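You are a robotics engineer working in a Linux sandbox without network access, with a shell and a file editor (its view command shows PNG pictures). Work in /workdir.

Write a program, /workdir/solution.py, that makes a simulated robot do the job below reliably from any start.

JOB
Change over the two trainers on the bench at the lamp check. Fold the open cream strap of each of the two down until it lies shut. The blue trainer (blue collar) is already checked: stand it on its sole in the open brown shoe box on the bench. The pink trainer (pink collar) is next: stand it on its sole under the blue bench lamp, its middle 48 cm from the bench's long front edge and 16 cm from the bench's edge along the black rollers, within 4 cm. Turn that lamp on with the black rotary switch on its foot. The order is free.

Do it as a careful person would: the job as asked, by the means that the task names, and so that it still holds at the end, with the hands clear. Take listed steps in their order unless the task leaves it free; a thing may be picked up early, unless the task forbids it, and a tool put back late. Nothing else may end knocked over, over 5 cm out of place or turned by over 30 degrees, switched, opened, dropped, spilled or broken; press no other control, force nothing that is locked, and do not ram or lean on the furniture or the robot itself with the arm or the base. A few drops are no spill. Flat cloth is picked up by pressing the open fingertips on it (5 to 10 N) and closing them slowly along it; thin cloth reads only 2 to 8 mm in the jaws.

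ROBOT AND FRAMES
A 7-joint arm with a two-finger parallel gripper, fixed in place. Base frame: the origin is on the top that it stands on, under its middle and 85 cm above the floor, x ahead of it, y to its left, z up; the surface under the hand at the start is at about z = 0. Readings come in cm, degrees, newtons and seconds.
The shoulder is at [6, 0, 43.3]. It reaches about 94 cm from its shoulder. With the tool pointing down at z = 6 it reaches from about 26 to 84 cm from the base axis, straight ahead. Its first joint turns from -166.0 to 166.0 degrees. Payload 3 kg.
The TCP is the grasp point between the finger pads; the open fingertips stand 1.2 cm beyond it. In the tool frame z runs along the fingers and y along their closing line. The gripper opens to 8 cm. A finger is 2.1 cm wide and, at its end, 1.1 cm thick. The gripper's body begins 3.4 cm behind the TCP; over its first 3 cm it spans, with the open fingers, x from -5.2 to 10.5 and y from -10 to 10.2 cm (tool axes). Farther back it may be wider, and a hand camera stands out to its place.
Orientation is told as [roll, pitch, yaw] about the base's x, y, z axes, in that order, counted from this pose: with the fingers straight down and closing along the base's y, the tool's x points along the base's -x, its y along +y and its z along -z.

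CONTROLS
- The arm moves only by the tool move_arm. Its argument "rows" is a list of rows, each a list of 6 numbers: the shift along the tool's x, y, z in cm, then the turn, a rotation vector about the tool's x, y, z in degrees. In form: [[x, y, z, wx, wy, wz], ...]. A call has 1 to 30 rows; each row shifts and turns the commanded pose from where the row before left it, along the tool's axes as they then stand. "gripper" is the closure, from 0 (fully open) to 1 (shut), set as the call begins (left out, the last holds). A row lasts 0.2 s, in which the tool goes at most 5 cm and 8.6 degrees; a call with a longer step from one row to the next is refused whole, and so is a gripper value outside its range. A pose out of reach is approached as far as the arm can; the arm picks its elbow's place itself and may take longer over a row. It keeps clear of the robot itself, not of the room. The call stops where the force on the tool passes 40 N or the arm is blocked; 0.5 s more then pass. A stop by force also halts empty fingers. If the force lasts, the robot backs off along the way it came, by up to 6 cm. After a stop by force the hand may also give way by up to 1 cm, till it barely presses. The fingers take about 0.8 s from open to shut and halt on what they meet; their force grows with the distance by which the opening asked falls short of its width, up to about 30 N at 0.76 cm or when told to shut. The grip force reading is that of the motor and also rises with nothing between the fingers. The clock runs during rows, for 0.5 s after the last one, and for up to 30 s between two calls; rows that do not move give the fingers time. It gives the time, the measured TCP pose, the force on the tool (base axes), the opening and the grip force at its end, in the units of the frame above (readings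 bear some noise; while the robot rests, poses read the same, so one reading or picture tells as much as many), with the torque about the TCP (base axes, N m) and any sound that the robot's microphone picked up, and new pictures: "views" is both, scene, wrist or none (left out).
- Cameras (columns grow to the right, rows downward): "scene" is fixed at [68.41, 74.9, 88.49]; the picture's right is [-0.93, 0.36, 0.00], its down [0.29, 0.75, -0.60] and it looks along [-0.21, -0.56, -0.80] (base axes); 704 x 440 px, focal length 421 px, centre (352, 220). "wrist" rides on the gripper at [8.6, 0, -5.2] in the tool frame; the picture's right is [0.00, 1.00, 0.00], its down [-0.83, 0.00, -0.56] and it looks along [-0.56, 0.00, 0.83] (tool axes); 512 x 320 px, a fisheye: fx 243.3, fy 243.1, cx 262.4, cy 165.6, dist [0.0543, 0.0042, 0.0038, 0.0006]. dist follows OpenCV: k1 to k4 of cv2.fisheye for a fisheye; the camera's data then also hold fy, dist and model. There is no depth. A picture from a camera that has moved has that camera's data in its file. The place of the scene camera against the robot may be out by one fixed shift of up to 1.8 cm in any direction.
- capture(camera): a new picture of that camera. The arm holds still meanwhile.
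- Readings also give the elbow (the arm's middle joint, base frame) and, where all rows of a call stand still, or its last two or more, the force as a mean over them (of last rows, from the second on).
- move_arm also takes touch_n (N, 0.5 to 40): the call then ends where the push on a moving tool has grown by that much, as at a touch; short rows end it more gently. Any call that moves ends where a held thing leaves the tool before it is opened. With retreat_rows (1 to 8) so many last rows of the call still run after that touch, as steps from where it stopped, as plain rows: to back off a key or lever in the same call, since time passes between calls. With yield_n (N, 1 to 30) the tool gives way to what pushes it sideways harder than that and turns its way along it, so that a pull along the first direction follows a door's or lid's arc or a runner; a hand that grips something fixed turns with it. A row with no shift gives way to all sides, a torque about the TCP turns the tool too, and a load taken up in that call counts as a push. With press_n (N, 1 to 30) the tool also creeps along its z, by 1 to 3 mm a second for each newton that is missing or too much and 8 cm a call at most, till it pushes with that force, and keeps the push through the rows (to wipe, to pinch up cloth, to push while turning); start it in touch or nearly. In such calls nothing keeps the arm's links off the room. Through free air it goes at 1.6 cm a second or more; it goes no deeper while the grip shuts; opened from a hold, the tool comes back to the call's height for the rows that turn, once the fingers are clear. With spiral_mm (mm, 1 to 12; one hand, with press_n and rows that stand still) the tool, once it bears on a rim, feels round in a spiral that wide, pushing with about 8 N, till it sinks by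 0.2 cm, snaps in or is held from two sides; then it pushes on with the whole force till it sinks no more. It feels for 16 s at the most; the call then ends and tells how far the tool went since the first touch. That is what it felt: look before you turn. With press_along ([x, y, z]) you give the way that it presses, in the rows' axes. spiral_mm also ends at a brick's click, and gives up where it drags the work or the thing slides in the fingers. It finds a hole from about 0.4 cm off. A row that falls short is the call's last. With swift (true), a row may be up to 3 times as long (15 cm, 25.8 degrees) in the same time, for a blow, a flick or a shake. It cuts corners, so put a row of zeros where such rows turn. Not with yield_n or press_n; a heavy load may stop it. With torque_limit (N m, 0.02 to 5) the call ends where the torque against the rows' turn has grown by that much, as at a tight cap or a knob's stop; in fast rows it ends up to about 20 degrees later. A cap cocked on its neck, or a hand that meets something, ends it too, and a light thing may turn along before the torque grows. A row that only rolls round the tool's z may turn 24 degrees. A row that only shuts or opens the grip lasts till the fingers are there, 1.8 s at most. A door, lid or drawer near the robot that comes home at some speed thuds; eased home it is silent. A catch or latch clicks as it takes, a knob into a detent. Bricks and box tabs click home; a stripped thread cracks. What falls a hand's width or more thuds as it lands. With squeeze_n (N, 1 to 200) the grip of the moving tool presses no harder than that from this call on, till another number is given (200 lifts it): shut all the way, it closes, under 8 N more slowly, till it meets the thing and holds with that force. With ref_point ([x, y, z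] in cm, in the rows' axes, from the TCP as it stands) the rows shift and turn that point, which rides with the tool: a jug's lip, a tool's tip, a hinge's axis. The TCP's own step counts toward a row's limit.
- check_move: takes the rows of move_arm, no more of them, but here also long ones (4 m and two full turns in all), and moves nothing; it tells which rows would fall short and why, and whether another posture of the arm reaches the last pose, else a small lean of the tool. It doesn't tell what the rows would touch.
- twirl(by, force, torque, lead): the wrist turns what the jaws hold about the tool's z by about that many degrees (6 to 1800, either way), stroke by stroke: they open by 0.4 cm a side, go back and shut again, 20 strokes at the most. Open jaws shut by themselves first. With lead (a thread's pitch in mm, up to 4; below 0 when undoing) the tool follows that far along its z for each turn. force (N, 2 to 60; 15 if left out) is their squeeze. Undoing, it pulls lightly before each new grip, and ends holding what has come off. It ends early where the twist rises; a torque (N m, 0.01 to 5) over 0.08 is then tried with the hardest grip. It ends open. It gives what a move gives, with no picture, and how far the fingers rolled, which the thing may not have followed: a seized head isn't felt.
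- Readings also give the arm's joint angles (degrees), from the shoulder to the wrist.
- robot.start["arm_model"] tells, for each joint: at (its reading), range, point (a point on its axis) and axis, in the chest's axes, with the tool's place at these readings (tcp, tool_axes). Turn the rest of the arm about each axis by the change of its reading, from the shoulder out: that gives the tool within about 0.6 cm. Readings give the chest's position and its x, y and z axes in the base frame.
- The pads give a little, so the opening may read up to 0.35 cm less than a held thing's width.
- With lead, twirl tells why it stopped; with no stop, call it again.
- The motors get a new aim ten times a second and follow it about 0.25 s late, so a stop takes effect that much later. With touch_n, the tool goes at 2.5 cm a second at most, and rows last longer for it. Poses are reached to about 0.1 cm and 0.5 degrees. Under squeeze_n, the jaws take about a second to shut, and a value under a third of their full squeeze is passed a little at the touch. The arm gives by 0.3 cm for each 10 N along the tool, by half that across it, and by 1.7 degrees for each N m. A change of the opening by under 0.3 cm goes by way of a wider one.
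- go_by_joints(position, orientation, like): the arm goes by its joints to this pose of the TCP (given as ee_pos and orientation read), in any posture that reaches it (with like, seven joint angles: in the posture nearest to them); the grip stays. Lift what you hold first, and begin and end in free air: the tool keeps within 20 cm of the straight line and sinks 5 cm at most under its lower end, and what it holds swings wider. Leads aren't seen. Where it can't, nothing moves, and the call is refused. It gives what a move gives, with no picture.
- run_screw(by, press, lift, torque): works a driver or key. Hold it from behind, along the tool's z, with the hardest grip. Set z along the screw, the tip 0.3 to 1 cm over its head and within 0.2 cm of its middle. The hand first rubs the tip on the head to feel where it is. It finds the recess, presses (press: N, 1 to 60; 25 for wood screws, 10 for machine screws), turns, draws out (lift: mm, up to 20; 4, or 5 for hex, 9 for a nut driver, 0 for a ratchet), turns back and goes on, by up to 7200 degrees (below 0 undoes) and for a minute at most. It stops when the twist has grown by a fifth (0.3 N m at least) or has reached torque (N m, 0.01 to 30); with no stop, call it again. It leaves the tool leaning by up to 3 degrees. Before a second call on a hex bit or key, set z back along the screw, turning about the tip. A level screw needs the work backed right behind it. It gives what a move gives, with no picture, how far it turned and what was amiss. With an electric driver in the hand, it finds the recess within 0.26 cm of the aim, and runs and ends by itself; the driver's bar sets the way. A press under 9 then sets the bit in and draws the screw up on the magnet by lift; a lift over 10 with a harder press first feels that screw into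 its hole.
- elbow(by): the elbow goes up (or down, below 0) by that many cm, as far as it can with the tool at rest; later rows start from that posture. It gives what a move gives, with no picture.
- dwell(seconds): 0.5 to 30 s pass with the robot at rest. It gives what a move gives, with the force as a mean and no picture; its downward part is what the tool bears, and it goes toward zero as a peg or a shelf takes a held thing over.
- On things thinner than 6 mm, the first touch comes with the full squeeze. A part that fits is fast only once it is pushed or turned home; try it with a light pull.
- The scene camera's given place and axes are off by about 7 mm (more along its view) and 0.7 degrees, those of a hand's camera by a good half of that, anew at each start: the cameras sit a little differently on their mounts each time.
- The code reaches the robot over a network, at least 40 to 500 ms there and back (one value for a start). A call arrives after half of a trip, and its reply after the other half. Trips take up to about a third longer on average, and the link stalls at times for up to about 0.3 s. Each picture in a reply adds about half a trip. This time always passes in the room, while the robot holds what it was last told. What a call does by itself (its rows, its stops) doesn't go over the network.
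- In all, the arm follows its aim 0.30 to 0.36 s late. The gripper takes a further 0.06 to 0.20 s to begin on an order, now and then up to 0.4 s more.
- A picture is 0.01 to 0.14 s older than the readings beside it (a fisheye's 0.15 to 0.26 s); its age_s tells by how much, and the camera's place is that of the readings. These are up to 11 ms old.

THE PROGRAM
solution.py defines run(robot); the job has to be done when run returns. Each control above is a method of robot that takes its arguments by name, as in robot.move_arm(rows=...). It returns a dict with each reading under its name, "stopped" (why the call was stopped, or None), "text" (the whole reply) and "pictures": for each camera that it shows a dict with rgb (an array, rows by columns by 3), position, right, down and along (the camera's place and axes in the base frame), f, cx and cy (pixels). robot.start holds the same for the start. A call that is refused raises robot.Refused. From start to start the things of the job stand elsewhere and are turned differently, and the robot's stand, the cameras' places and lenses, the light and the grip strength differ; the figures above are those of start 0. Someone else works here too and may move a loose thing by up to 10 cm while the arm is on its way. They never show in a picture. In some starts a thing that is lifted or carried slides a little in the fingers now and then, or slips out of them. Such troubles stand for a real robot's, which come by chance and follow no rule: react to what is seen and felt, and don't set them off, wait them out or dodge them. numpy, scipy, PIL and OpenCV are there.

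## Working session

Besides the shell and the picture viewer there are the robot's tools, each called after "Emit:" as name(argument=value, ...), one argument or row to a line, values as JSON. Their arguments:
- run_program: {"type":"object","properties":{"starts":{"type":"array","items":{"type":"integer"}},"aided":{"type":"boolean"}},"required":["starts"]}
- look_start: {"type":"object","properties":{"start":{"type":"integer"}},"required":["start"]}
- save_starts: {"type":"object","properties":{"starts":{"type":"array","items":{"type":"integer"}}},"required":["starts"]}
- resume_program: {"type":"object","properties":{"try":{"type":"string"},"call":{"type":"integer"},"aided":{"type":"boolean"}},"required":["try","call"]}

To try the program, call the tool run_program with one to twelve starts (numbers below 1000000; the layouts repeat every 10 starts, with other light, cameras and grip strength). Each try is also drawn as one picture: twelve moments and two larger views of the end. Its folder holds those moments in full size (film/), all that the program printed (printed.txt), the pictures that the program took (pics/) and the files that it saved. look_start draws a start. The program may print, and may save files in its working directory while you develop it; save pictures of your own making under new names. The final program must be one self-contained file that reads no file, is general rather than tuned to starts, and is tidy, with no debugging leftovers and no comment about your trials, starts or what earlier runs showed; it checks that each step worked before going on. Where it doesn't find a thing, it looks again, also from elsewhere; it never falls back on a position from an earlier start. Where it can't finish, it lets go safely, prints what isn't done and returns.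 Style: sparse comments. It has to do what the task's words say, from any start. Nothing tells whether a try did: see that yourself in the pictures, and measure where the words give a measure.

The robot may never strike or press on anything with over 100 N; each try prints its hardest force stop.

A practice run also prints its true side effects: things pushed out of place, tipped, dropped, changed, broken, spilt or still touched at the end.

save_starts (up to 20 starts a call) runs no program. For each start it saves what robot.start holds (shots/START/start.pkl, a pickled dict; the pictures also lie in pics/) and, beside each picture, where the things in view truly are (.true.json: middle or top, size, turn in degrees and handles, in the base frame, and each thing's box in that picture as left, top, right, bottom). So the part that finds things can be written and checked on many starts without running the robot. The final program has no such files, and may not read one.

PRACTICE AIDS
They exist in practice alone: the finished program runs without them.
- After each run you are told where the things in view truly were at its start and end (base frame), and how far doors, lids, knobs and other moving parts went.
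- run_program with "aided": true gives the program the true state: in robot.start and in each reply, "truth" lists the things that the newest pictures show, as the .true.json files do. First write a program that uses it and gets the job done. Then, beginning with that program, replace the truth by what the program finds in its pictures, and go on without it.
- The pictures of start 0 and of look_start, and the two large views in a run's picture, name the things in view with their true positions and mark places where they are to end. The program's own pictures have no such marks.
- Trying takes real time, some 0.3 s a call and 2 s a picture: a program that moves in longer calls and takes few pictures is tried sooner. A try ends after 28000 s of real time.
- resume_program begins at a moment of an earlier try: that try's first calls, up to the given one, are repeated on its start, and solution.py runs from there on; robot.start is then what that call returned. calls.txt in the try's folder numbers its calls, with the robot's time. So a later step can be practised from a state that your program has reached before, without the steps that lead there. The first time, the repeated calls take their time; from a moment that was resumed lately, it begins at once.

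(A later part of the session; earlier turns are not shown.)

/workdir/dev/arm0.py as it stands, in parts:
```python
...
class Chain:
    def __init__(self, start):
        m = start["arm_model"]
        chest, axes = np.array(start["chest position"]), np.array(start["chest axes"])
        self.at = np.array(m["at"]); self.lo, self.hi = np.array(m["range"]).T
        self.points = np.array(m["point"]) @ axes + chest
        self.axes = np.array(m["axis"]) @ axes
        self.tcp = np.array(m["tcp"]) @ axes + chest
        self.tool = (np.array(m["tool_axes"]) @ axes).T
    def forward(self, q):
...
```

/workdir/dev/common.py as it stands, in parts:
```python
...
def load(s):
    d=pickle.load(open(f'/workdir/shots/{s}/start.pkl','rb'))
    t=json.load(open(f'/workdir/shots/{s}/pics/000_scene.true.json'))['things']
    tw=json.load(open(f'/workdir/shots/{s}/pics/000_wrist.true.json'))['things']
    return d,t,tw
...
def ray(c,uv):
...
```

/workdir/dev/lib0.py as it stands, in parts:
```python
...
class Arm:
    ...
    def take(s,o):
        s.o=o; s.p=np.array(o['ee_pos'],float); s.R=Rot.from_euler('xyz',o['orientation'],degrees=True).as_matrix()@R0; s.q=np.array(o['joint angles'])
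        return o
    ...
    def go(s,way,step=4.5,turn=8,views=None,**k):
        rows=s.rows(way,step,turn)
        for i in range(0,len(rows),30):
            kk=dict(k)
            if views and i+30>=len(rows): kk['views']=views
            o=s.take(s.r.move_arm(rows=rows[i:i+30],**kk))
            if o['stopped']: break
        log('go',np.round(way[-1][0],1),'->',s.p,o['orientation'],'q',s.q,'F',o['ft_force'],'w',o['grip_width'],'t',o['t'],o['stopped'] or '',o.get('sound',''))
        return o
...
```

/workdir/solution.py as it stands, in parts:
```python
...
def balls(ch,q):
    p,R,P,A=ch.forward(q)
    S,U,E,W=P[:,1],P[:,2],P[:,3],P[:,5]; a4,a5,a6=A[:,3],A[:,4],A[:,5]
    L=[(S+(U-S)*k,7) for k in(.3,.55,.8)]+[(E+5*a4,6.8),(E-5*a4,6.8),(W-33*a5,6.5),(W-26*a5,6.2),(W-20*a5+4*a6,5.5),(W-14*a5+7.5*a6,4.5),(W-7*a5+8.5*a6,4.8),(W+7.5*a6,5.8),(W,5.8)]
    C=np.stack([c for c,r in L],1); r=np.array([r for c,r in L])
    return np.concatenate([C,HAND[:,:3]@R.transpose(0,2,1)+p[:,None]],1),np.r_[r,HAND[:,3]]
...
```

View /workdir/viz/a.png

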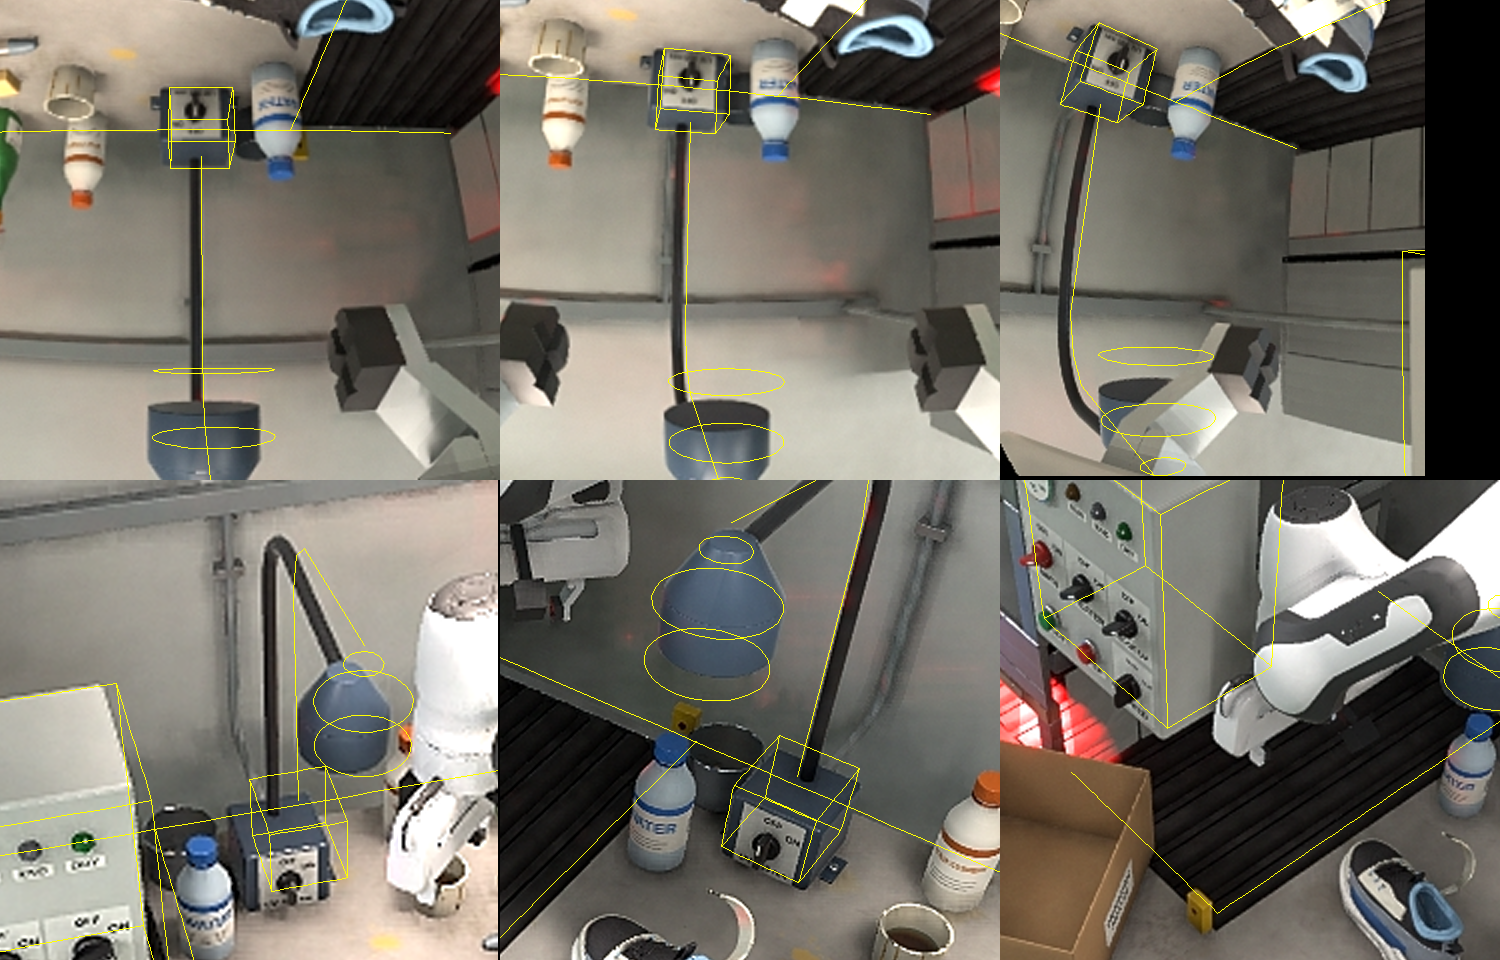

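```bash
cd /workdir; mkdir -p src; cat > src/a_geometry.py <<'E'
"""Changes over two trainers at the lamp check. Lengths are in cm, angles in degrees."""
import itertools

import cv2
import numpy as np
from scipy import ndimage, optimize
from scipy.sparse.csgraph import dijkstra
from scipy.spatial.transform import Rotation

X, Y, Z = np.eye(3)
FINGERS_DOWN = np.diag([-1.0, 1.0, -1.0])


class Trouble(Exception):
    """A step did not work."""


# ---------------------------------------------------------------- geometry

def unit(v):
    return v / np.linalg.norm(v, axis=-1, keepdims=True)


def wrap(angle):
    return (angle + 180) % 360 - 180


def turn(axis, degrees):
    k = np.cross(np.eye(3), unit(np.asarray(axis, float)))
    t = np.radians(np.asarray(degrees, float))[..., None, None]
    return np.eye(3) + np.sin(t) * k + (1 - np.cos(t)) * (k @ k)


def pose(place, rotation=np.eye(3)):
    T = np.eye(4)
    T[:3, :3], T[:3, 3] = rotation, place
    return T


def level(x, y, yaw, z=0.0):
    return pose([x, y, z], turn(Z, yaw))


def shifted(T, by):
    return pose(T[:3, 3] + by, T[:3, :3])


def moved(T, points):
    return np.asarray(points, float) @ T[:3, :3].T + T[:3, 3]


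def inverse(T):
    return np.linalg.inv(T)


def heading(T):
    return np.degrees(np.arctan2(T[1, 0], T[0, 0]))


def tilt(T):
    return np.degrees(np.arccos(np.clip(T[2, 2], -1, 1)))


def apart(A, B, reach=8.0):
    """How far a thing of that half length has moved between two poses."""
    angle = Rotation.from_matrix(A[:3, :3].T @ B[:3, :3]).magnitude()
    return np.linalg.norm(A[:3, 3] - B[:3, 3]) + reach * angle


def hand(yaw, lean=0.0, roll=0.0):
    """Tool axes: fingers down, camera toward yaw, the wrist leaning away from the camera."""
    return turn(Z, yaw + 180) @ turn(Y, lean) @ turn(X, roll) @ FINGERS_DOWN


def grid(*ranges):
    return np.array(list(itertools.product(*ranges)), float)


def block(x, y, z, rounding=0.0):
    """An upright prism from its spans: middle x, y, heading, half sizes, rounding, bottom, top."""
    return [np.mean(x), np.mean(y), 0, np.ptp(x) / 2 - rounding, np.ptp(y) / 2 - rounding, rounding, *z]


def column(x, y, radius, z):
    return [x, y, 0, 0, 0, radius, *z]


def placed(T, prisms):
    prisms = np.array(prisms, float)
    prisms[:, :2] = moved(T, prisms[:, :3] * [1, 1, 0])[:, :2]
    prisms[:, 2] += heading(T)
    return prisms


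def gaps(centres, radii, prisms):
    """The least distance from each set of balls to the prisms."""
    least = np.full(len(centres), np.inf)
    x, y, z = np.moveaxis(centres.astype(np.float32), -1, 0).copy()
    for cx, cy, yaw, hx, hy, rounding, low, high in np.asarray(prisms).tolist():
        c, s = float(np.cos(np.radians(yaw))), float(np.sin(np.radians(yaw)))
        u = np.abs(c * (x - cx) + s * (y - cy)) - hx
        v = np.abs(c * (y - cy) - s * (x - cx)) - hy
        side = np.hypot(np.maximum(u, 0), np.maximum(v, 0)) + np.minimum(np.maximum(u, v), 0) - rounding
        over = np.maximum(low - z, z - high)
        d = np.hypot(np.maximum(side, 0), np.maximum(over, 0)) + np.minimum(np.maximum(side, over), 0)
        least = np.minimum(least, (d - radii).min(1))
    return least


E
cat > src/b_shapes.py <<'E'
# ---------------------------------------------------------------- shapes of the things

# Bench frame: the origin is the corner of the front edge and the edge along the rollers,
# x points across the rollers and y out over the front edge.
PINK_GOAL = np.array([-16.0, -48.0, 0.0])
LAMP_FOOT = np.array([-15.5, -72.0, 0.0])
BENCH = [
    block((-200, 200), (-120, -86), (0, 200)),      # wall
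    block((29, 200), (-86, -25), (0, 120)),         # dryer
    block((7.5, 31), (-43, -24), (26.5, 56)),       # control cabinet
    block((0, 30), (-86, -28), (0, 0.6)),           # rollers
    block((0.5, 4.5), (-30.5, -27), (0, 3.5)),      # roller stop
    column(-5, -68, 3.1, (0, 15.3)),                # water bottle
    column(-5, -78, 4.5, (0, 9)),                   # tin
    column(-32.5, -69, 3.6, (0, 5.2)),              # cup
    block((-62, -29), (-86, -73), (0, 22)),         # bottles
    block((-62, -35), (-73, -57), (0, 3)),          # small tools
]
# Lamp frame: the origin is on the bench under the switch plate.
LAMP = [
    block((-4.7, 4.7), (-10, 0), (0, 8.7)),
    column(0, -5, 1.0, (0, 43)),
    block((-1, 1), (-5, 21), (40.5, 48)),
    column(0, 22, 4.4, (38.7, 47.5)),
]
KNOB = np.array([0.0, 0.0, 4.3])

BOX_HALF = np.array([14.0, 11.75])
BOX_HEIGHT, BOX_FLOOR = 15.0, 0.4
BOX = [block((s * 13.7, s * 14), (-11.75, 11.75), (0, BOX_HEIGHT)) for s in (-1, 1)] + \
      [block((-14, 14), (s * 11.45, s * 11.75), (0, BOX_HEIGHT)) for s in (-1, 1)]

# Trainer frame: the origin is under its middle, x points to the toe.
TRAINER = [block((-11.8, 11.8), (-4.9, 4.9), (0, 6.5), 3.5),
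           block((-11.8, 3.5), (-3.6, 3.6), (0, 11), 2.5),
           block((-11, -0.5), (-2.5, 2.5), (0, 13.3), 1.5)]
OPEN_STRAP = [block((-3, 3), (-8.7, -3), (6, 13.4), 1.0)]
TRAINER_BALLS = np.array([[-8.1, 0, 3.6, 3.6], [-4, 0, 4.2, 4.2], [0, 0, 4.4, 4.4], [4, -1.2, 3.6, 3.6],
                          [4, 1.2, 3.6, 3.6], [8.5, 0, 3.3, 3.3], [-8.5, 0, 9, 3.2], [-2, 0, 9, 3.5]])
HINGE = np.array([-2.1, -3.44, 7.6])
HINGE_AXIS = np.array([0.777, 0.0, -0.63])
STRAP_UP = np.cross(HINGE_AXIS, Y)
STRAP_RADIUS = 3.6

STAND = [block((-22, 19), (-20, 20), (0, 10.5)), column(-16, 15, 3.5, (0, 200))]
TRUNK = [column(6, 0, 8, (0, 50)), block((-10, 14), (-10, 10), (0, 24), 6)]
HAND_BALLS = np.vstack([
    grid((-1, 1), np.linspace(-9, 9, 9), (-4.6, -6.7, -8.8), [1.2]),
    [[8.6, 0, -5.6, 2.3], [6, 0, -7.5, 2], [3.5, 0, -9, 2], [-3.4, 0, -5.4, 1.9], [-3.8, -3.8, -12.5, 3.4],
     [0, 0, -13.5, 4.7], [0, 0, -17, 4.7], [0, 0, -21, 4.9], [0, 0, -24.7, 5.1]]])


def finger_balls(opening):
    return np.array([[0, side * (opening / 2 + out), z, 1.0] for side in (-1, 1)
                     for out, z in ((0.2, 0.2), (0.6, -1.3), (1.6, -2.8))])


E
cat > src/c_arm.py <<'E'
# ---------------------------------------------------------------- planning

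class Chain:
    """The arm's kinematics, for many postures at once."""

    def __init__(self, start):
        model = start["arm_model"]
        chest, axes = np.array(start["chest position"]), np.array(start["chest axes"])
        self.at = np.array(model["at"])
        self.low, self.high = (np.array(model["range"]) + [5, -5]).T
        self.points = np.array(model["point"]) @ axes + chest
        self.axes = np.array(model["axis"]) @ axes
        self.tcp = np.array(model["tcp"]) @ axes + chest
        self.tool = (np.array(model["tool_axes"]) @ axes).T

    def forward(self, q):
        R, t = np.tile(np.eye(3), (len(q), 1, 1)), np.zeros((len(q), 3))
        points, axes = [], []
        for i in range(7):
            points.append(R @ self.points[i] + t)
            axes.append(R @ self.axes[i])
            R = R @ turn(self.axes[i], q[:, i] - self.at[i])
            t = points[-1] - R @ self.points[i]
        return R @ self.tcp + t, R @ self.tool, np.stack(points, 1), np.stack(axes, 1)

    def solve(self, targets, q, rounds):
        for _ in range(rounds):
            tcp, tool, points, axes = self.forward(q)
            twist = Rotation.from_matrix(targets[:, :3, :3] @ tool.transpose(0, 2, 1)).as_rotvec()
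            error = np.hstack([(targets[:, :3, 3] - tcp) / 30, twist])
            J = np.concatenate([np.cross(axes, tcp[:, None] - points) / 30, axes], 2)
            step = (J @ np.linalg.solve(J.transpose(0, 2, 1) @ J + 1e-3 * np.eye(6), error[..., None]))[..., 0]
            step /= np.maximum(1, 2 * np.abs(step).max(1, keepdims=True))
            q = np.clip(q + np.degrees(step), self.low, self.high)
        return q, np.linalg.norm(error, axis=1) < 4e-3

    def seeds(self, targets, random):
        n = len(targets)
        wrist = targets[:, :3, 3] - 20 * targets[:, :3, 2] - self.points[0]
        bearing = np.degrees(np.arctan2(wrist[:, 1], wrist[:, 0]))
        yaw = np.degrees(np.arctan2(-targets[:, 0, 1], targets[:, 1, 1]))
        swing = random.normal(0, 40, n)
        last = wrap(bearing - yaw + 45 + random.normal(0, 25, n)) - 45
        q = np.column_stack([bearing + swing, random.uniform(-35, 55, n), random.normal(-swing, 20),
                             np.full(n, 125), random.normal(0, 35, n), np.full(n, 45), last])
        return np.clip(q, self.low, self.high)

    def clearance(self, q, prisms, extra):
        """The free distance round the arm, the hand and the extra balls that ride on the tool."""
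        tcp, tool, points, axes = self.forward(q)
        shoulder, upper, elbow, wrist = (points[:, i] for i in (1, 2, 3, 5))
        hinge, forearm, side = axes[:, 3], axes[:, 4], axes[:, 5]
        links = [(shoulder + k * (upper - shoulder), 6.8) for k in (0.3, 0.55, 0.8)]
        links += [(elbow + k * hinge, 6.6) for k in (-5, 5)]
        links += [(wrist - back * forearm + out * side, r) for back, out, r in (
            (33, 0, 6.3), (26, 0, 6), (20, 4, 5.5), (14, 7.5, 4.3), (7, 8.5, 4.6), (0, 7.5, 5.6), (0, 0, 5.6))]
        riders = np.vstack([HAND_BALLS, extra])
        centres = np.concatenate([np.stack([c for c, _ in links], 1),
                                  riders[:, :3] @ tool.transpose(0, 2, 1) + tcp[:, None]], 1)
        radii = np.r_[[r for _, r in links], riders[:, 3]].astype(np.float32)
        outer, outer_radii = centres[:, 8:], radii[8:]
        own = np.linalg.norm(outer[:, :, None] - centres[:, None, :2], axis=3).min(2) - outer_radii - 8
        return np.min([gaps(centres, radii, np.vstack([prisms, STAND])), (centres[..., 2] - radii).min(1) + 1,
                       gaps(outer, outer_radii, TRUNK) - 1, own.min(1)], 0)

    def strain(self, q):
        """A cost for postures near a joint's end, with a straight wrist or with the elbow far out."""
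        near_end = np.maximum(0, 15 - np.minimum(q - self.low, self.high - q)).sum(1)
        return 0.12 * near_end + 0.08 * np.maximum(0, 15 - q[:, 5]) + 0.01 * np.abs(q[:, [2, 4]]).sum(1)


class Planner:
    WEIGHTS = np.array([1, 1, 0.8, 0.8, 0.5, 0.5, 0.35])

    def __init__(self, chain):
        self.chain = chain
        self.random = np.random.default_rng(0)

    def postures(self, strokes, prisms, extra, need, tries=14):
        """Postures from which strokes (equally long lists of tool poses) run clear: stroke, posture, cost."""
        index = np.repeat(np.arange(len(strokes)), tries)
        strokes = np.array(strokes)
        first, good = self.chain.solve(strokes[index, 0], self.chain.seeds(strokes[index, 0], self.random), 25)
        q, room, strain = first, np.full(len(index), np.inf), np.zeros(len(index))
        for k in range(strokes.shape[1]):
            index, first, q, room, strain = (a[good] for a in (index, first, q, room, strain))
            if not len(index):
                return index, first, strain
            before = q
            q, good = self.chain.solve(strokes[index, k], q, 5)
            room = np.minimum(room, self.chain.clearance(q, prisms, extra))
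            strain = np.maximum(strain, self.chain.strain(q))
            good &= (room > need) & (np.abs(q - before).max(1) < 30)
        cost = strain + 1.2 * np.maximum(0, need + 2.5 - room)
        return index[good], first[good], cost[good]

    def distance(self, a, b):
        return np.linalg.norm((a - b) * self.WEIGHTS, axis=-1)

    def path(self, start, goal, prisms, extra, stops, allowed=None, margin=2.2):
        """Postures from start to goal, joined by clear straight lines in joint space, or None."""
        ends = np.array([start, goal])
        end_room = self.chain.clearance(ends, prisms, extra)

        def clear(q):
            leaving = end_room - 0.25 + 0.04 * self.distance(q[:, None], ends)
            good = self.chain.clearance(q, prisms, extra) > np.minimum(margin, leaving.min(1))
            return good & allowed(*self.chain.forward(q)[:2]) if allowed else good

        def line_clear(a, b):
            return clear(np.linspace(a, b, int(self.distance(a, b) / 1.5) + 3)[1:-1]).all()

        if line_clear(start, goal):
            return [goal]
        far, found = self.chain.solve(stops, self.chain.seeds(stops, self.random), 25)
        near = np.repeat(ends, 60, 0) + self.random.normal(0, 1, (120, 7)) * self.random.uniform(4, 20, (120, 1))
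        tcp, tool = self.chain.forward(ends)[:2]
        beside = np.array([pose(p + self.random.normal([0, 0, 5], 7), R) for p, R in zip(tcp, tool) for _ in range(40)])
        beside, reached = self.chain.solve(beside, np.repeat(ends, 40, 0), 10)
        nodes = np.vstack([far[found], np.clip(near, self.chain.low, self.chain.high), beside[reached]])
        nodes = np.vstack([ends, nodes[clear(nodes)]])
        lengths = self.distance(nodes[:, None], nodes) + 12 + 6 * self.chain.strain(nodes)
        checked = set()
        for _ in range(500):
            total, before = dijkstra(lengths, indices=0, return_predecessors=True)
            if np.isinf(total[1]):
                break
            route = [1]
            while route[0]:
                route.insert(0, before[route[0]])
            for i, j in zip(route, route[1:]):
                if (i, j) not in checked and not line_clear(nodes[i], nodes[j]):
                    lengths[i, j] = lengths[j, i] = 0
                    break
                checked.add((i, j))
            else:
                return list(nodes[route[1:]])
        return None


# ---------------------------------------------------------------- the arm

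class Arm:
    def __init__(self, robot):
        self.robot = robot
        self.chain = Chain(robot.start)
        self.sounds = ""
        self.read(robot.start)

    def read(self, reply):
        self.reply = reply
        self.q = np.array(reply["joint angles"], float)
        self.opening = reply["grip_width"]
        rotation = Rotation.from_euler("xyz", reply["orientation"], degrees=True).as_matrix()
        self.pose = pose(reply["ee_pos"], rotation @ FINGERS_DOWN)
        self.sounds += " " + str(reply.get("heard") or "")
        return reply["stopped"]

    def follow(self, poses, step=2.0, **options):
        """Moves the tool along straight lines; tells why it stopped early, if it did."""
        rows, at = [], self.pose
        for target in poses:
            twist = Rotation.from_matrix(at[:3, :3].T @ target[:3, :3]).as_rotvec()
            shift = target[:3, 3] - at[:3, 3]
            n = int(max(np.linalg.norm(shift) / step, np.degrees(np.linalg.norm(twist)) / 4)) + 1
            for k in range(n):
                axes = at[:3, :3] @ Rotation.from_rotvec(twist * k / n).as_matrix()
                rows.append(np.r_[axes.T @ shift / n, np.degrees(twist) / n].tolist())
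            at = target
        for i in range(0, len(rows), 30):
            stopped = self.read(self.robot.move_arm(rows=rows[i:i + 30], **options))
            if stopped:
                return stopped
        return None

    def shift(self, by, **options):
        return self.follow([shifted(self.pose, by)], **options)

    def swing(self, q):
        tcp, tool = self.chain.forward(q[None])[:2]
        angles = Rotation.from_matrix(tool[0] @ FINGERS_DOWN).as_euler("xyz", degrees=True)
        return self.read(self.robot.go_by_joints(position=tcp[0].tolist(), orientation=angles.tolist(), like=q.tolist()))

    def grip(self, opening):
        self.read(self.robot.move_arm(rows=[[0] * 6], gripper=1 - opening / 8))

    def force(self):
        self.read(self.robot.dwell(seconds=0.6))
        return np.array(self.reply.get("mean force", self.reply["ft_force"]))


E
cd dev; python3 -c "
from common import *
for s,pts in ((0,[(407,113),(464,193),(579,156),(560,152)]),(1,[(417,193),(525,235),(563,160),(525,224)]),(6,[(465,241),(487,394),(690,394),(514,378)]),(8,[(484,183),(645,261),(641,240)]),(5,[(454,173),(622,232),(612,212)])):
    c=load(s)[0]['pictures']['scene']
    d=ray(c,np.array(pts,float)); print(s,(c['position']+d*((10-c['position'][2])/d[:,2:])).round(0)[:,:2].tolist())
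"
```

```text
0 [[19.0, -9.0], [19.0, 23.0], [-15.0, 23.0], [-12.0, 20.0]]
1 [[15.0, 27.0], [-19.0, 26.0], [-19.0, -8.0], [-17.0, 22.0]]
6 [[14.0, 22.0], [-21.0, 22.0], [-20.0, -13.0], [-18.0, 17.0]]
8 [[14.0, 21.0], [-19.0, 20.0], [-17.0, 16.0]]
5 [[14.0, 24.0], [-19.0, 25.0], [-16.0, 20.0]]
```

```bash
cd /workdir; sed -i 's/^STAND = .*/STAND = [block((-22, 16.5), (-14, 24.5), (0, 10.5)), column(-17, 18, 4.5, (0, 200))]/' src/b_shapes.py
cat > src/e_job.py <<'E'
# ---------------------------------------------------------------- strokes

CAMERA = np.array([8.6, 0.0, -5.2])
SIGHT = np.array([-0.375, 0.0, 0.927])


def viewpoint(target, axes, distance):
    """The tool pose from which the hand camera sees the target clear of the fingers."""
    return pose(target - axes @ (distance * SIGHT + CAMERA), axes)


def fold_stroke(trainer, axes, angle):
    """Tool poses that carry one point of the strap round its hinge with the shut fingertips."""
    def along(degrees):
        return trainer[:3, :3] @ turn(HINGE_AXIS, degrees) @ Y

    poses = []
    for a, gap in [(angle, 1.6)] + [(a, 0) for a in np.linspace(angle, 0, 8)]:
        normal = along(a + 70)
        contact = moved(trainer, HINGE) + STRAP_RADIUS * along(a) + (STRAP_RADIUS + gap) * normal
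        across = unit(normal - axes[:, 2] * (normal @ axes[:, 2]))
        overlap = 0.6 * np.clip((a - 50) / 60, 0, 1)
        poses.append(pose(contact + 1.25 * across + (overlap - 1.2) * axes[:, 2], axes))
    return [shifted(poses[0], 6 * Z)] + poses + [shifted(poses[-1], 5 * Z)]


def grasps():
    """Ways to hold a trainer at its collar, the best first: the tool's pose in the trainer's frame, the opening."""
    for yaw, y, opening in ((0, 0, 8.0), (0, 2, 4.0), (0, -2, 4.0), (180, 0, 8.0), (180, 2, 4.0), (180, -2, 4.0)):
        for lean in (18, 24, 12) if yaw == 0 else (0,):
            yield pose([-6.0 if y else -5.2, y, 9.6 if yaw == 0 else 10.2], hand(yaw, lean)), opening


def riding_balls(T, balls):
    return np.column_stack([moved(T, balls[:, :3]), balls[:, 3]])


# ---------------------------------------------------------------- the job

class Job:
    def __init__(self, robot):
        self.robot = robot
        self.arm = Arm(robot)
        self.planner = Planner(self.arm.chain)
        self.world = World(robot.start)
        self.held = None
        self.in_hand = None

    def look(self, *cameras):
        pictures = [self.robot.capture(camera=camera)["pictures"][camera] for camera in cameras or ("wrist",)]
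        return self.world.update(pictures, self.arm, self.held, self.in_hand)

    def riders(self):
        if self.held:
            return np.vstack([finger_balls(self.arm.opening), riding_balls(self.in_hand, TRAINER_BALLS)])
        return finger_balls(self.arm.opening)

    def carried_well(self, tcp, tool):
        middle = moved(inverse(self.world.bench), tcp + tool @ self.in_hand[:3, 3])
        return ((tool @ self.in_hand[:3, 2])[:, 2] > np.cos(np.radians(tilt(self.arm.pose @ self.in_hand) + 18))) \
            & (middle[:, 1] < -3) & (middle[:, 2] < 27)

    def travel(self, goal):
        """Takes the arm to a posture round all that is known to stand there; tells whether it found a way."""
        arm, random = self.arm, self.planner.random
        places = moved(self.world.bench, random.uniform([-32, -52, 2], [10, -2, 24], (150, 3)))
        if self.held:
            stops = [level(x, y, random.uniform(0, 360), z) @ inverse(self.in_hand) for x, y, z in places]
        else:
            stops = [pose(p + 16 * Z, hand(random.uniform(0, 360), *random.normal(0, 15, 2))) for p in places]
        route = self.planner.path(arm.q, goal, self.world.obstacles(self.held), self.riders(), np.array(stops),
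                                  self.carried_well if self.held else None)
        for corner in route or []:
            for q in np.linspace(arm.q, corner, int(np.abs(corner - arm.q).max() / 45) + 2)[1:]:
                try:
                    stopped = arm.swing(q)
                except self.robot.Refused:
                    return False
                self.check_hold()
                if stopped:
                    raise Trouble("the arm was stopped on its way")
        return route is not None

    def check_hold(self):
        pass

    def approach(self, strokes, costs, prisms, extra, need):
        """Goes to the start of the best stroke that runs clear and tells which one it is."""
        for tries in (14, 40):
            index, q, cost = self.planner.postures(strokes, prisms, extra, need, tries)
            if not len(index):
                continue
            cost = cost + np.asarray(costs)[index] + 0.02 * self.planner.distance(q, self.arm.q)
            cost += 100 * (self.arm.chain.clearance(q, self.world.obstacles(self.held), self.riders()) < 0.3)
            for k in np.argsort(cost)[:4]:
                if self.travel(q[k]):
                    return index[k]
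        raise NoWay("no clear way was found")

    def view(self, target, distance=25.0, leans=(20, 5, 35)):
        options = grid(range(0, 360, 30), leans)
        strokes = [[viewpoint(target, hand(yaw, lean), distance)] for yaw, lean in options]
        costs = np.abs(options[:, 1] - leans[0]) / 15
        self.approach(strokes, costs, self.world.obstacles(self.held), self.riders(), 2.0)
        return self.look()

    def aim(self, name, strokes_for, costs, prisms_for, extra, need):
        """Goes to the start of a stroke and looks again, until the thing is where the stroke expects it."""
        for _ in range(5):
            expected = self.world.poses[name]
            k = self.approach(strokes_for(expected), costs, prisms_for(), extra, need)
            if name not in self.look("wrist", "scene"):
                self.find(name)
            elif apart(expected, self.world.poses[name]) < 1.5:
                return strokes_for(self.world.poses[name])[k]
        raise Trouble(f"the {name} thing would not stay in sight")

    def find(self, name):
        self.view(moved(self.world.poses[name], 7 * Z))

    def fold(self, name):
        arm, world = self.arm, self.world
        options = grid(range(0, 360, 30), (10, -5, 25), (0, -15, 15))
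        costs = np.abs(options[:, 1] - 8) / 15 + np.abs(options[:, 2]) / 10

        def strokes(trainer):
            axes = [hand(heading(trainer) + yaw, lean, roll) for yaw, lean, roll in options]
            return [[viewpoint(moved(trainer, [0, -2, 7]), R, 22)] + fold_stroke(trainer, R, world.straps[name])
                    for R in axes]

        def prisms():
            collar = [block((-11, -2), (-2.3, 2.3), (0, 12.6), 1.5), block((-11, 11), (-4, 4), (0, 7))]
            return np.vstack([world.obstacles(name), placed(world.poses[name], collar)])

        stroke = self.aim(name, strokes, costs, prisms, finger_balls(0), 0.8)
        arm.sounds = ""
        if arm.follow(stroke[1:2], 3.0, gripper=1.0) or arm.follow(stroke[2:3], 0.5, touch_n=4):
            arm.shift(6 * Z)
            raise Trouble("the fingers met something beside the strap")
        if not arm.follow(stroke[3:-1], 0.5, touch_n=12) and "click" not in arm.sounds:
            arm.shift(-1.2 * unit(Z + world.poses[name][:3, :3] @ STRAP_UP), step=0.25, touch_n=5)
        arm.follow([shifted(arm.pose, 5 * Z), stroke[0]], 3.0)
        self.look()

    def set_down_strokes(self, goals, in_hand, height):
        tool = [goal @ inverse(in_hand) for goal in goals]
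        return [[shifted(T, z * Z) for z in np.linspace(height, 0, 5)] for T in tool]

    def leave_strokes(self, goals, in_hand, height):
        return self.set_down_strokes(goals, in_hand, height)

    def goals(self, where):
        """The poses in which a trainer may be stood there, and the height from which it is lowered."""
        world = self.world
        if where == "box":
            return [world.poses["box"] @ level(0, 0, yaw, BOX_FLOOR) for yaw in (0, 180)], BOX_HEIGHT + 2.5
        if where == "lamp":
            return [world.bench @ level(*PINK_GOAL[:2], yaw) for yaw in range(0, 360, 15)], 5.5
        return [world.bench @ level(*place) for place in grid((-22, -14), (-18, -30), range(0, 360, 45))], 5.5

    def can_set_down(self, name, where, in_hand, opening):
        goals, height = self.goals(where)
        extra = np.vstack([finger_balls(opening), riding_balls(in_hand, TRAINER_BALLS)])
        strokes = self.set_down_strokes(goals, in_hand, height)
        return len(self.planner.postures(strokes, self.world.obstacles(name), extra, 0.6, 30)[0]) > 0

    def pick(self, name, where):
        arm, world = self.arm, self.world
        ways_in = np.array([[0, 0, 9], [-4, 0, 7.5], [3.5, 0, 7.5], [0, 0, 5.5], [-7, 0, 5]])

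        def prisms():
            return world.obstacles(name)

        for grasp, opening in grasps():
            def strokes(trainer):
                return [[trainer @ shifted(grasp, way) for way in (first, [0, 0, 3.5], [0, 0, 0])] for first in ways_in]

            extra = finger_balls(opening)
            if len(self.planner.postures(strokes(world.poses[name]), prisms(), extra, 1.0)[0]) and \
                    self.can_set_down(name, where, inverse(grasp), opening):
                break
        else:
            raise NoWay(f"no grasp takes the {name} trainer there")
        stroke = self.aim(name, strokes, [0, 0.5, 0.5, 1, 2], prisms, extra, 0.8)
        arm.follow(stroke[1:2], 1.5, gripper=1 - opening / 8)
        if arm.follow(stroke[2:], 0.5, touch_n=4) and apart(arm.pose, stroke[2]) > 1.0:
            arm.follow(stroke[1::-1])
            raise Trouble(f"the hand met something above the {name} trainer")
        arm.grip(0)
        self.held, self.in_hand = name, inverse(grasp)
        arm.shift(3 * Z, step=0.6)
        self.look()

    def set_down(self, where):
        arm, world, name = self.arm, self.world, self.held
        goals, height = self.goals(where)
        strokes = self.set_down_strokes(goals, self.in_hand, height)
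        k = self.approach(strokes, np.zeros(len(goals)), world.obstacles(name), self.riders(), 0.6)
        self.look("wrist", "scene")
        stroke = self.set_down_strokes(self.goals(where)[0], self.in_hand, height)[k]
        arm.follow(stroke[:1])
        arm.follow([shifted(stroke[-1], -0.8 * Z)], 0.8, touch_n=5)
        world.poses[name] = arm.pose @ self.in_hand
        arm.grip(min(8.0, arm.opening + 2.5))
        self.held = None
        arm.follow([shifted(stroke[-1], min(height, 10) * Z)], 1.5)
        self.look()


E
sed -i 's/^    """A step did not work."""/&\n\n\nclass NoWay(Trouble):\n    """The arm has no room for a step."""/' src/a_geometry.py
cat > dev/truth_world.py <<'E'
import pickle
def log(*a): print(*a,file=open('log.txt','a'))
np.set_printoptions(precision=1,suppress=True,linewidth=200)
class Spy:
    def __init__(s,robot):
        s.r=robot; s.start=robot.start; s.Refused=robot.Refused; s.truth=robot.start.get('truth'); s.n=0; s.rec=[]; s.last=robot.start
    def __getattr__(s,name):
        def call(**k):
            try: o=getattr(s.r,name)(**k)
            except s.Refused as e:
                log('   REFUSED',name,e); raise
            s.n+=1; s.truth=o.get('truth',s.truth)
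            if 'ee_pos' in o: s.last=o
            for c,p in o.get('pictures',{}).items(): s.rec.append(dict(n=s.n,cam=c,pic=p,truth=s.truth,ee=s.last['ee_pos'],ori=s.last['orientation'],w=s.last['grip_width'],q=s.last['joint angles']))
            T=[t for t in s.truth or [] if t['name'] in('left trainer','hook-and-loop strap','bench lamp switch')]
            tr=' '.join((f"[{t['centre']} {t['yaw']} t{t['tilt']}]" if 'yaw' in t else f"{t['name'][0]}{t['now']}") for t in T)
            if name!='capture': log(f"  {s.n} {o.get('t')} {name[:4]} n{len(k.get('rows',[]))} {o.get('ee_pos')} F{o.get('ft_force')} w{o.get('grip_width')} {o.get('heard','')} {(o['stopped'] or '')[:75]} | {tr}")
            return o
        return call
class TruthWorld:
    def __init__(s,start):
        s.poses={}; s.straps={}; s.spy=SPY
        T=start['truth']
        sw=[t for t in T if t['name'] in('bench lamp switch','conveyor speed switch')][0]
        yaw=round((np.degrees(np.arctan2(sw['axis'][1],sw['axis'][0]))+90)/5)*5
        off=[15.5,72,0] if sw['name'][0]=='b' else [57.5-69.1,40-13,0]
        s.bench=level(*sw['pivot'][:2],yaw)@pose(off); s.lamp=s.bench@pose(LAMP_FOOT)
        sh=sorted([t for t in T if t['name']=='left trainer'],key=lambda t:moved(inverse(s.bench),t['centre'])[1])
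        for n,t in zip(('blue','pink'),sh): s.poses[n]=level(*t['centre'][:2],t['yaw']); s.straps[n]=110
        s.poses['box']=s.bench@level(17,-13,0)
        s.update([],None,None,None)
    def update(s,pictures,arm,held,in_hand):
        seen=set(); T=s.spy.truth
        if held: s.poses[held]=arm.pose@in_hand
        for t in T:
            if t['name']=='left trainer':
                n=min(('blue','pink'),key=lambda n:np.linalg.norm(s.poses[n][:2,3]-t['centre'][:2])); seen.add(n)
                if n!=held:
                    s.poses[n]=level(*t['centre'][:2],t['yaw'],t['foot_top_z'][0])
                    for u in T:
                        if u['name'].startswith('hook') and np.linalg.norm(moved(s.poses[n],HINGE)-u['pivot'])<2: s.straps[n]=u['now']
            if t['name'] in('box','shoe box'): s.poses['box']=level(*t.get('top',t.get('centre'))[:2],t['yaw']+180*round(wrap(heading(s.poses['box'])-t['yaw'])/180)); seen.add('box')
        return seen
    def obstacles(s,without=None):
        L=[placed(s.bench,BENCH),placed(s.lamp,LAMP),placed(s.poses['box'],BOX)]
        for n in('blue','pink'):
            if n!=without: L.append(placed(s.poses[n],TRAINER+(OPEN_STRAP if s.straps[n]>15 else [])))
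        return np.vstack(L)
E
cat > dev/main1.py <<'E'
World=TruthWorld
def run(robot):
    global SPY
    SPY=Spy(robot); j=Job(SPY); w=j.world
    try:
        log('VIEW'); j.view(moved(w.bench,[0,-22,0]),38,(15,0,30))
        log('FOLD'); j.fold('blue'); log('PICK'); j.pick('blue','box'); log('SET'); j.set_down('box')
        log('KNOB')
        for yaw,lean,d in [(-90,55,20),(-90,60,14),(-60,60,14),(-120,60,16),(-90,25,20),(-60,35,16)]:
            try:
                j.approach([[viewpoint(moved(w.lamp,KNOB),hand(heading(w.lamp)+yaw,lean),d)]],[0],w.obstacles(),j.riders(),1.5); j.look('wrist','scene'); log(yaw,lean,d,j.arm.q)
            except NoWay: log('no',yaw,lean,d)
        log('FOLD'); j.fold('pink'); log('PICK'); j.pick('pink','lamp'); log('SET'); j.set_down('lamp')
    finally: pickle.dump(SPY.rec,open('rec.pkl','wb'))
E
cat src/a_geometry.py src/b_shapes.py src/c_arm.py src/e_job.py dev/truth_world.py dev/main1.py > solution.py; python3 -c "import solution"
```

```text
(no output)
```

Emit:
run_program(
  starts=[10],
  aided=true,
)

```text
start 10: the program ran to its end; ended at 214 s after 78 calls; force stops 0; side effects: none; picture: runs/008_start10/film.png
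truly, at the start (base frame, cm): hook-and-loop strap middle [46.8, 3.5, 9.6], turned to 110.1 degrees (shut 0.0, open 120.0); left trainer middle [47.3, -3.4, 6.6], turned -172.0 degrees; box top [76.8, 31.6, 0.4], turned 177.0 degrees; hook-and-loop strap middle [41.1, 31.3, 9.6], turned to 110.1 degrees (shut 0.0, open 120.0); left trainer middle [45.2, 25.7, 6.6], turned -139.0 degrees; bench lamp switch middle [42.0, -31.0, 4.3], turned to 0.0 degrees (shut 0.0, open 60.0); conveyor speed switch middle [69.1, 14.0, 34.0], turned to 0.0 degrees (shut 0.0, open 60.0); ledge lamp switch middle [69.1, 14.0, 42.5], turned to 60.0 degrees (shut 0.0, open 60.0); conveyor stop button middle [76.3, 14.0, 34.0], slid to -0.0 (shut 0.0, open 0.4); heater switch middle [76.3, 14.0, 42.5], turned to 60.0 degrees (shut 0.0, open 60.0); shoe box middle [76.8, 31.6, 7.5], turned 177.0 degrees
truly, at the end (base frame, cm): hook-and-loop strap middle [74.6, 31.8, 9.8], turned to -0.0 degrees (shut 0.0, open 120.0); left trainer middle [75.3, 31.7, 7.0], turned -3.0 degrees; hook-and-loop strap middle [41.9, -7.4, 9.4], turned to -0.0 degrees (shut 0.0, open 120.0); left trainer middle [41.5, -7.9, 6.6], turned -118.0 degrees; bench lamp switch middle [42.0, -31.0, 4.3], turned to 0.0 degrees (shut 0.0, open 60.0); conveyor roller middle [59.6, -16.9, -1.7], turned to 0.0 degrees (shut 0.0, open 360.0); water bottle middle [52.5, -28.0, 7.4], turned 180.0 degrees; conveyor roller middle [64.6, -16.9, -1.7], turned to 0.0 degrees (shut 0.0, open 360.0); conveyor roller middle [69.7, -16.9, -1.7], turned to 0.0 degrees (shut 0.0, open 360.0); cement cup middle [25.0, -29.0, 2.5], turned 180.0 degrees; conveyor speed switch middle [69.1, 14.0, 34.0], turned to 0.0 degrees (shut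 0.0, open 60.0); glue syringe middle [14.2, -20.1, 1.1], turned -176.0 degrees; conveyor roller middle [74.8, -16.9, -1.7], turned to 0.0 degrees (shut 0.0, open 360.0); scrap tin middle [52.5, -41.5, 3.0], turned 180.0 degrees; ledge lamp switch middle [69.1, 14.0, 42.5], turned to 60.0 degrees (shut 0.0, open 60.0); conveyor stop button middle [76.3, 14.0, 34.0], slid to -0.0 (shut 0.0, open 0.4)
truly, parts that move: hook-and-loop strap turns from 0 (shut) to 120 (open) degrees: 110.1 at the start, 110.1 to 110.1 on the way, 110.1 at the end; hook-and-loop strap turns from 0 (shut) to 120 (open) degrees: 110.1 at the start, 110.1 to 110.1 on the way, 110.1 at the end; bench lamp switch turns from 0 (shut) to 60 (open) degrees: 0 at the start, 0 to 0 on the way, 0 at the end; conveyor speed switch turns from 0 (shut) to 60 (open) degrees: 0 at the start, 0 to 0 on the way, 0 at the end; ledge lamp switch turns from 0 (shut) to 60 (open) degrees: 60 at the start, 60 to 60 on the way, 60 at the end; conveyor stop button slides from 0 (shut) to 4 (open) mm: -0 at the start, -0 to -0 on the way, -0 at the end; heater switch turns from 0 (shut) to 60 (open) degrees: 60 at the start, 60 to 60 on the way, 60 at the end; conveyor start button slides from 0 (shut) to 4 (open) mm: -0 at the start, -0 to -0 on the way, -0 at the end
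```

```bash
cd /workdir; d=$(ls -d runs/* | tail -1); cut -c1-200 $d/log.txt | sed 's/stopped in row/S/; s/the force on the tool changed by as much as was asked.*|/TOUCH |/' | awk '!/go_b/ || /REF/ {print}'
```

```text
VIEW
FOLD
  7 12.2 move n3 [45.64, 7.76, 16.29] F[-0.1, -0.6, -0.5] w0.01   | h110.1 [[47.3, -3.4, 6.6] -172.0 t0] h110.1 [[45.2, 25.7, 6.6] -139.0 t0] b0.0
  8 15.5 move n12 [45.84, 7.74, 10.4] F[-0.2, -0.2, 0.0] w0.01   | h110.1 [[47.3, -3.4, 6.6] -172.0 t0] h110.1 [[45.2, 25.7, 6.6] -139.0 t0] b0.0
  9 22.4 move n30 [46.17, -4.52, 12.27] F[0.5, 0.0, -0.4] w0.01 click  | h-0.0 [[47.4, -3.6, 6.6] -172.0 t0] h110.1 [[45.2, 25.7, 6.6] -139.0 t0] b0.0
  10 23.7 move n2 [46.68, -5.08, 11.84] F[-1.9, 0.1, 1.8] w0.01   | h-0.0 [[47.4, -3.6, 6.6] -172.0 t0] h110.1 [[45.2, 25.7, 6.6] -139.0 t0] b0.0
  11 25.8 move n6 [49.52, 4.81, 20.76] F[0.0, 0.2, -0.1] w0.01   | h-0.0 [[47.4, -3.6, 6.6] -172.0 t0] h110.1 [[45.2, 25.7, 6.6] -139.0 t0] b0.0
PICK
  16 31.0 move n4 [52.55, -2.9, 13.03] F[-0.1, 1.0, -0.5] w7.99   | h-0.0 [[47.4, -3.6, 6.6] -172.0 t0] h110.1 [[45.2, 25.7, 6.6] -139.0 t0] b0.0
  17 33.3 move n7 [52.54, -2.91, 9.59] F[0.5, -0.1, -0.3] w7.99   | h-0.0 [[47.4, -3.6, 6.6] -172.0 t0] h110.1 [[45.2, 25.7, 6.6] -139.0 t0] b0.0
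  18 35.4 move n1 [52.51, -2.91, 9.6] F[0.5, 0.8, 0.6] w5.58   | h-0.0 [[47.3, -3.6, 6.7] -172.0 t0] h110.1 [[45.2, 25.7, 6.6] -139.0 t0] b0.0
  19 37.5 move n6 [52.61, -2.9, 12.58] F[-0.7, 0.2, -2.2] w5.58   | h-0.0 [[47.4, -3.5, 9.6] -172.0 t0] h110.1 [[45.2, 25.7, 6.6] -139.0 t0] b0.0
SET
  28 50.9 move n1 [71.61, 31.88, 27.59] F[0.3, -0.2, -1.9] w5.46   | h-0.0 [[76.5, 31.5, 23.2] -3.0 t12] h110.1 [[45.2, 25.7, 6.6] -139.0 t0] b0.0
  29 57.7 move n23 [71.52, 31.96, 13.63] F[-1.1, 0.3, -2.2] w5.43  S 19: TOUCH | h-0.0 [[76.4, 31.6, 9.0] -3.0 t14] h110.1 [[45.2, 25.7,
  30 59.2 move n1 [71.56, 32.01, 13.68] F[-0.9, 0.3, -0.1] w7.93   | h-0.0 [[75.3, 31.7, 7.0] -3.0 t0] h110.1 [[45.2, 25.7, 6.6] -139.0 t0] b0.0
  31 61.2 move n5 [71.58, 31.7, 20.11] F[0.6, -0.1, 0.4] w7.93   | h-0.0 [[75.3, 31.7, 7.0] -3.0 t0] h110.1 [[45.2, 25.7, 6.6] -139.0 t0] b0.0
KNOB
-90 55 20 [ 59.1  65.8 -59.7 150.6 -34.    0.4 -41.4]
-90 60 14 [ 55.1  80.2 -53.4 142.3 -30.4  -0.8 -35.3]
no -60 60 14
no -120 60 16
no -90 25 20
-60 35 16 [ -31.1   24.5   -5.7  144.1 -150.4   23.4   -6.4]
FOLD
  56 175.0 move n5 [30.02, 29.65, 16.86] F[-0.2, -0.2, 0.0] w0.0   | h-0.0 [[75.3, 31.7, 7.0] -3.0 t0] h111.1 [[37.1, 20.7, 6.6] -141.0 t0] b0.0
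  57 178.5 move n13 [30.42, 29.27, 10.95] F[-0.3, -0.1, 0.1] w0.0   | h-0.0 [[75.3, 31.7, 7.0] -3.0 t0] h111.1 [[37.1, 20.7, 6.6] -141.0 t0] b0.0
  58 185.4 move n30 [36.58, 19.06, 11.98] F[-0.8, 0.0, -0.3] w0.0 click  | h-0.0 [[75.3, 31.7, 7.0] -3.0 t0] h-0.0 [[37.8, 20.1, 6.6] -142.0 t0] b0.0
  59 187.1 move n3 [37.03, 18.77, 11.77] F[-3.1, 0.2, 5.1] w0.0  S 3: TOUCH | h-0.0 [[75.3, 31.7, 7.0] -3.0 t0] h-0.0 [[37.9, 19.9, 6.7
  60 189.0 move n5 [38.84, 22.95, 21.81] F[-0.5, 0.2, -0.3] w0.0   | h-0.0 [[75.3, 31.7, 7.0] -3.0 t0] h-0.0 [[37.8, 20.1, 6.6] -142.0 t0] b0.0
PICK
  65 194.0 move n4 [41.99, 23.36, 13.18] F[0.2, 0.1, -0.5] w7.98   | h-0.0 [[75.3, 31.7, 7.0] -3.0 t0] h-0.0 [[37.8, 20.1, 6.6] -142.0 t0] b0.0
  66 196.5 move n8 [41.87, 23.29, 9.62] F[0.3, 0.3, 0.1] w7.98   | h-0.0 [[75.3, 31.7, 7.0] -3.0 t0] h-0.0 [[37.8, 20.1, 6.6] -142.0 t0] b0.0
  67 198.7 move n1 [41.89, 23.29, 9.63] F[0.5, 0.0, -0.5] w5.57   | h-0.0 [[75.3, 31.7, 7.0] -3.0 t0] h-0.0 [[37.8, 20.1, 6.6] -141.0 t0] b0.0
  68 200.8 move n6 [41.96, 23.28, 12.55] F[-0.8, 0.5, -1.8] w5.57   | h-0.0 [[75.3, 31.7, 7.0] -3.0 t0] h-0.0 [[37.8, 20.1, 9.6] -141.0 t0] b0.0
SET
  74 207.2 move n1 [44.1, -3.38, 15.07] F[0.8, -0.1, -2.4] w5.57   | h-0.0 [[75.3, 31.7, 7.0] -3.0 t0] h-0.0 [[41.5, -7.9, 12.1] -119.0 t0] b0.0
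  75 210.6 move n8 [44.1, -3.45, 9.63] F[-0.7, 0.5, -1.1] w5.57  S 8: TOUCH | h-0.0 [[75.3, 31.7, 7.0] -3.0 t0] h-0.0 [[41.5, -8.0, 6.7
  76 212.1 move n1 [44.01, -3.52, 9.64] F[0.2, -0.1, 0.0] w7.97   | h-0.0 [[75.3, 31.7, 7.0] -3.0 t0] h-0.0 [[41.5, -7.9, 6.6] -118.0 t0] b0.0
  77 213.8 move n4 [44.08, -3.59, 15.07] F[-0.7, 0.0, 0.2] w7.97   | h-0.0 [[75.3, 31.7, 7.0] -3.0 t0] h-0.0 [[41.5, -7.9, 6.6] -118.0 t0] b0.0
```

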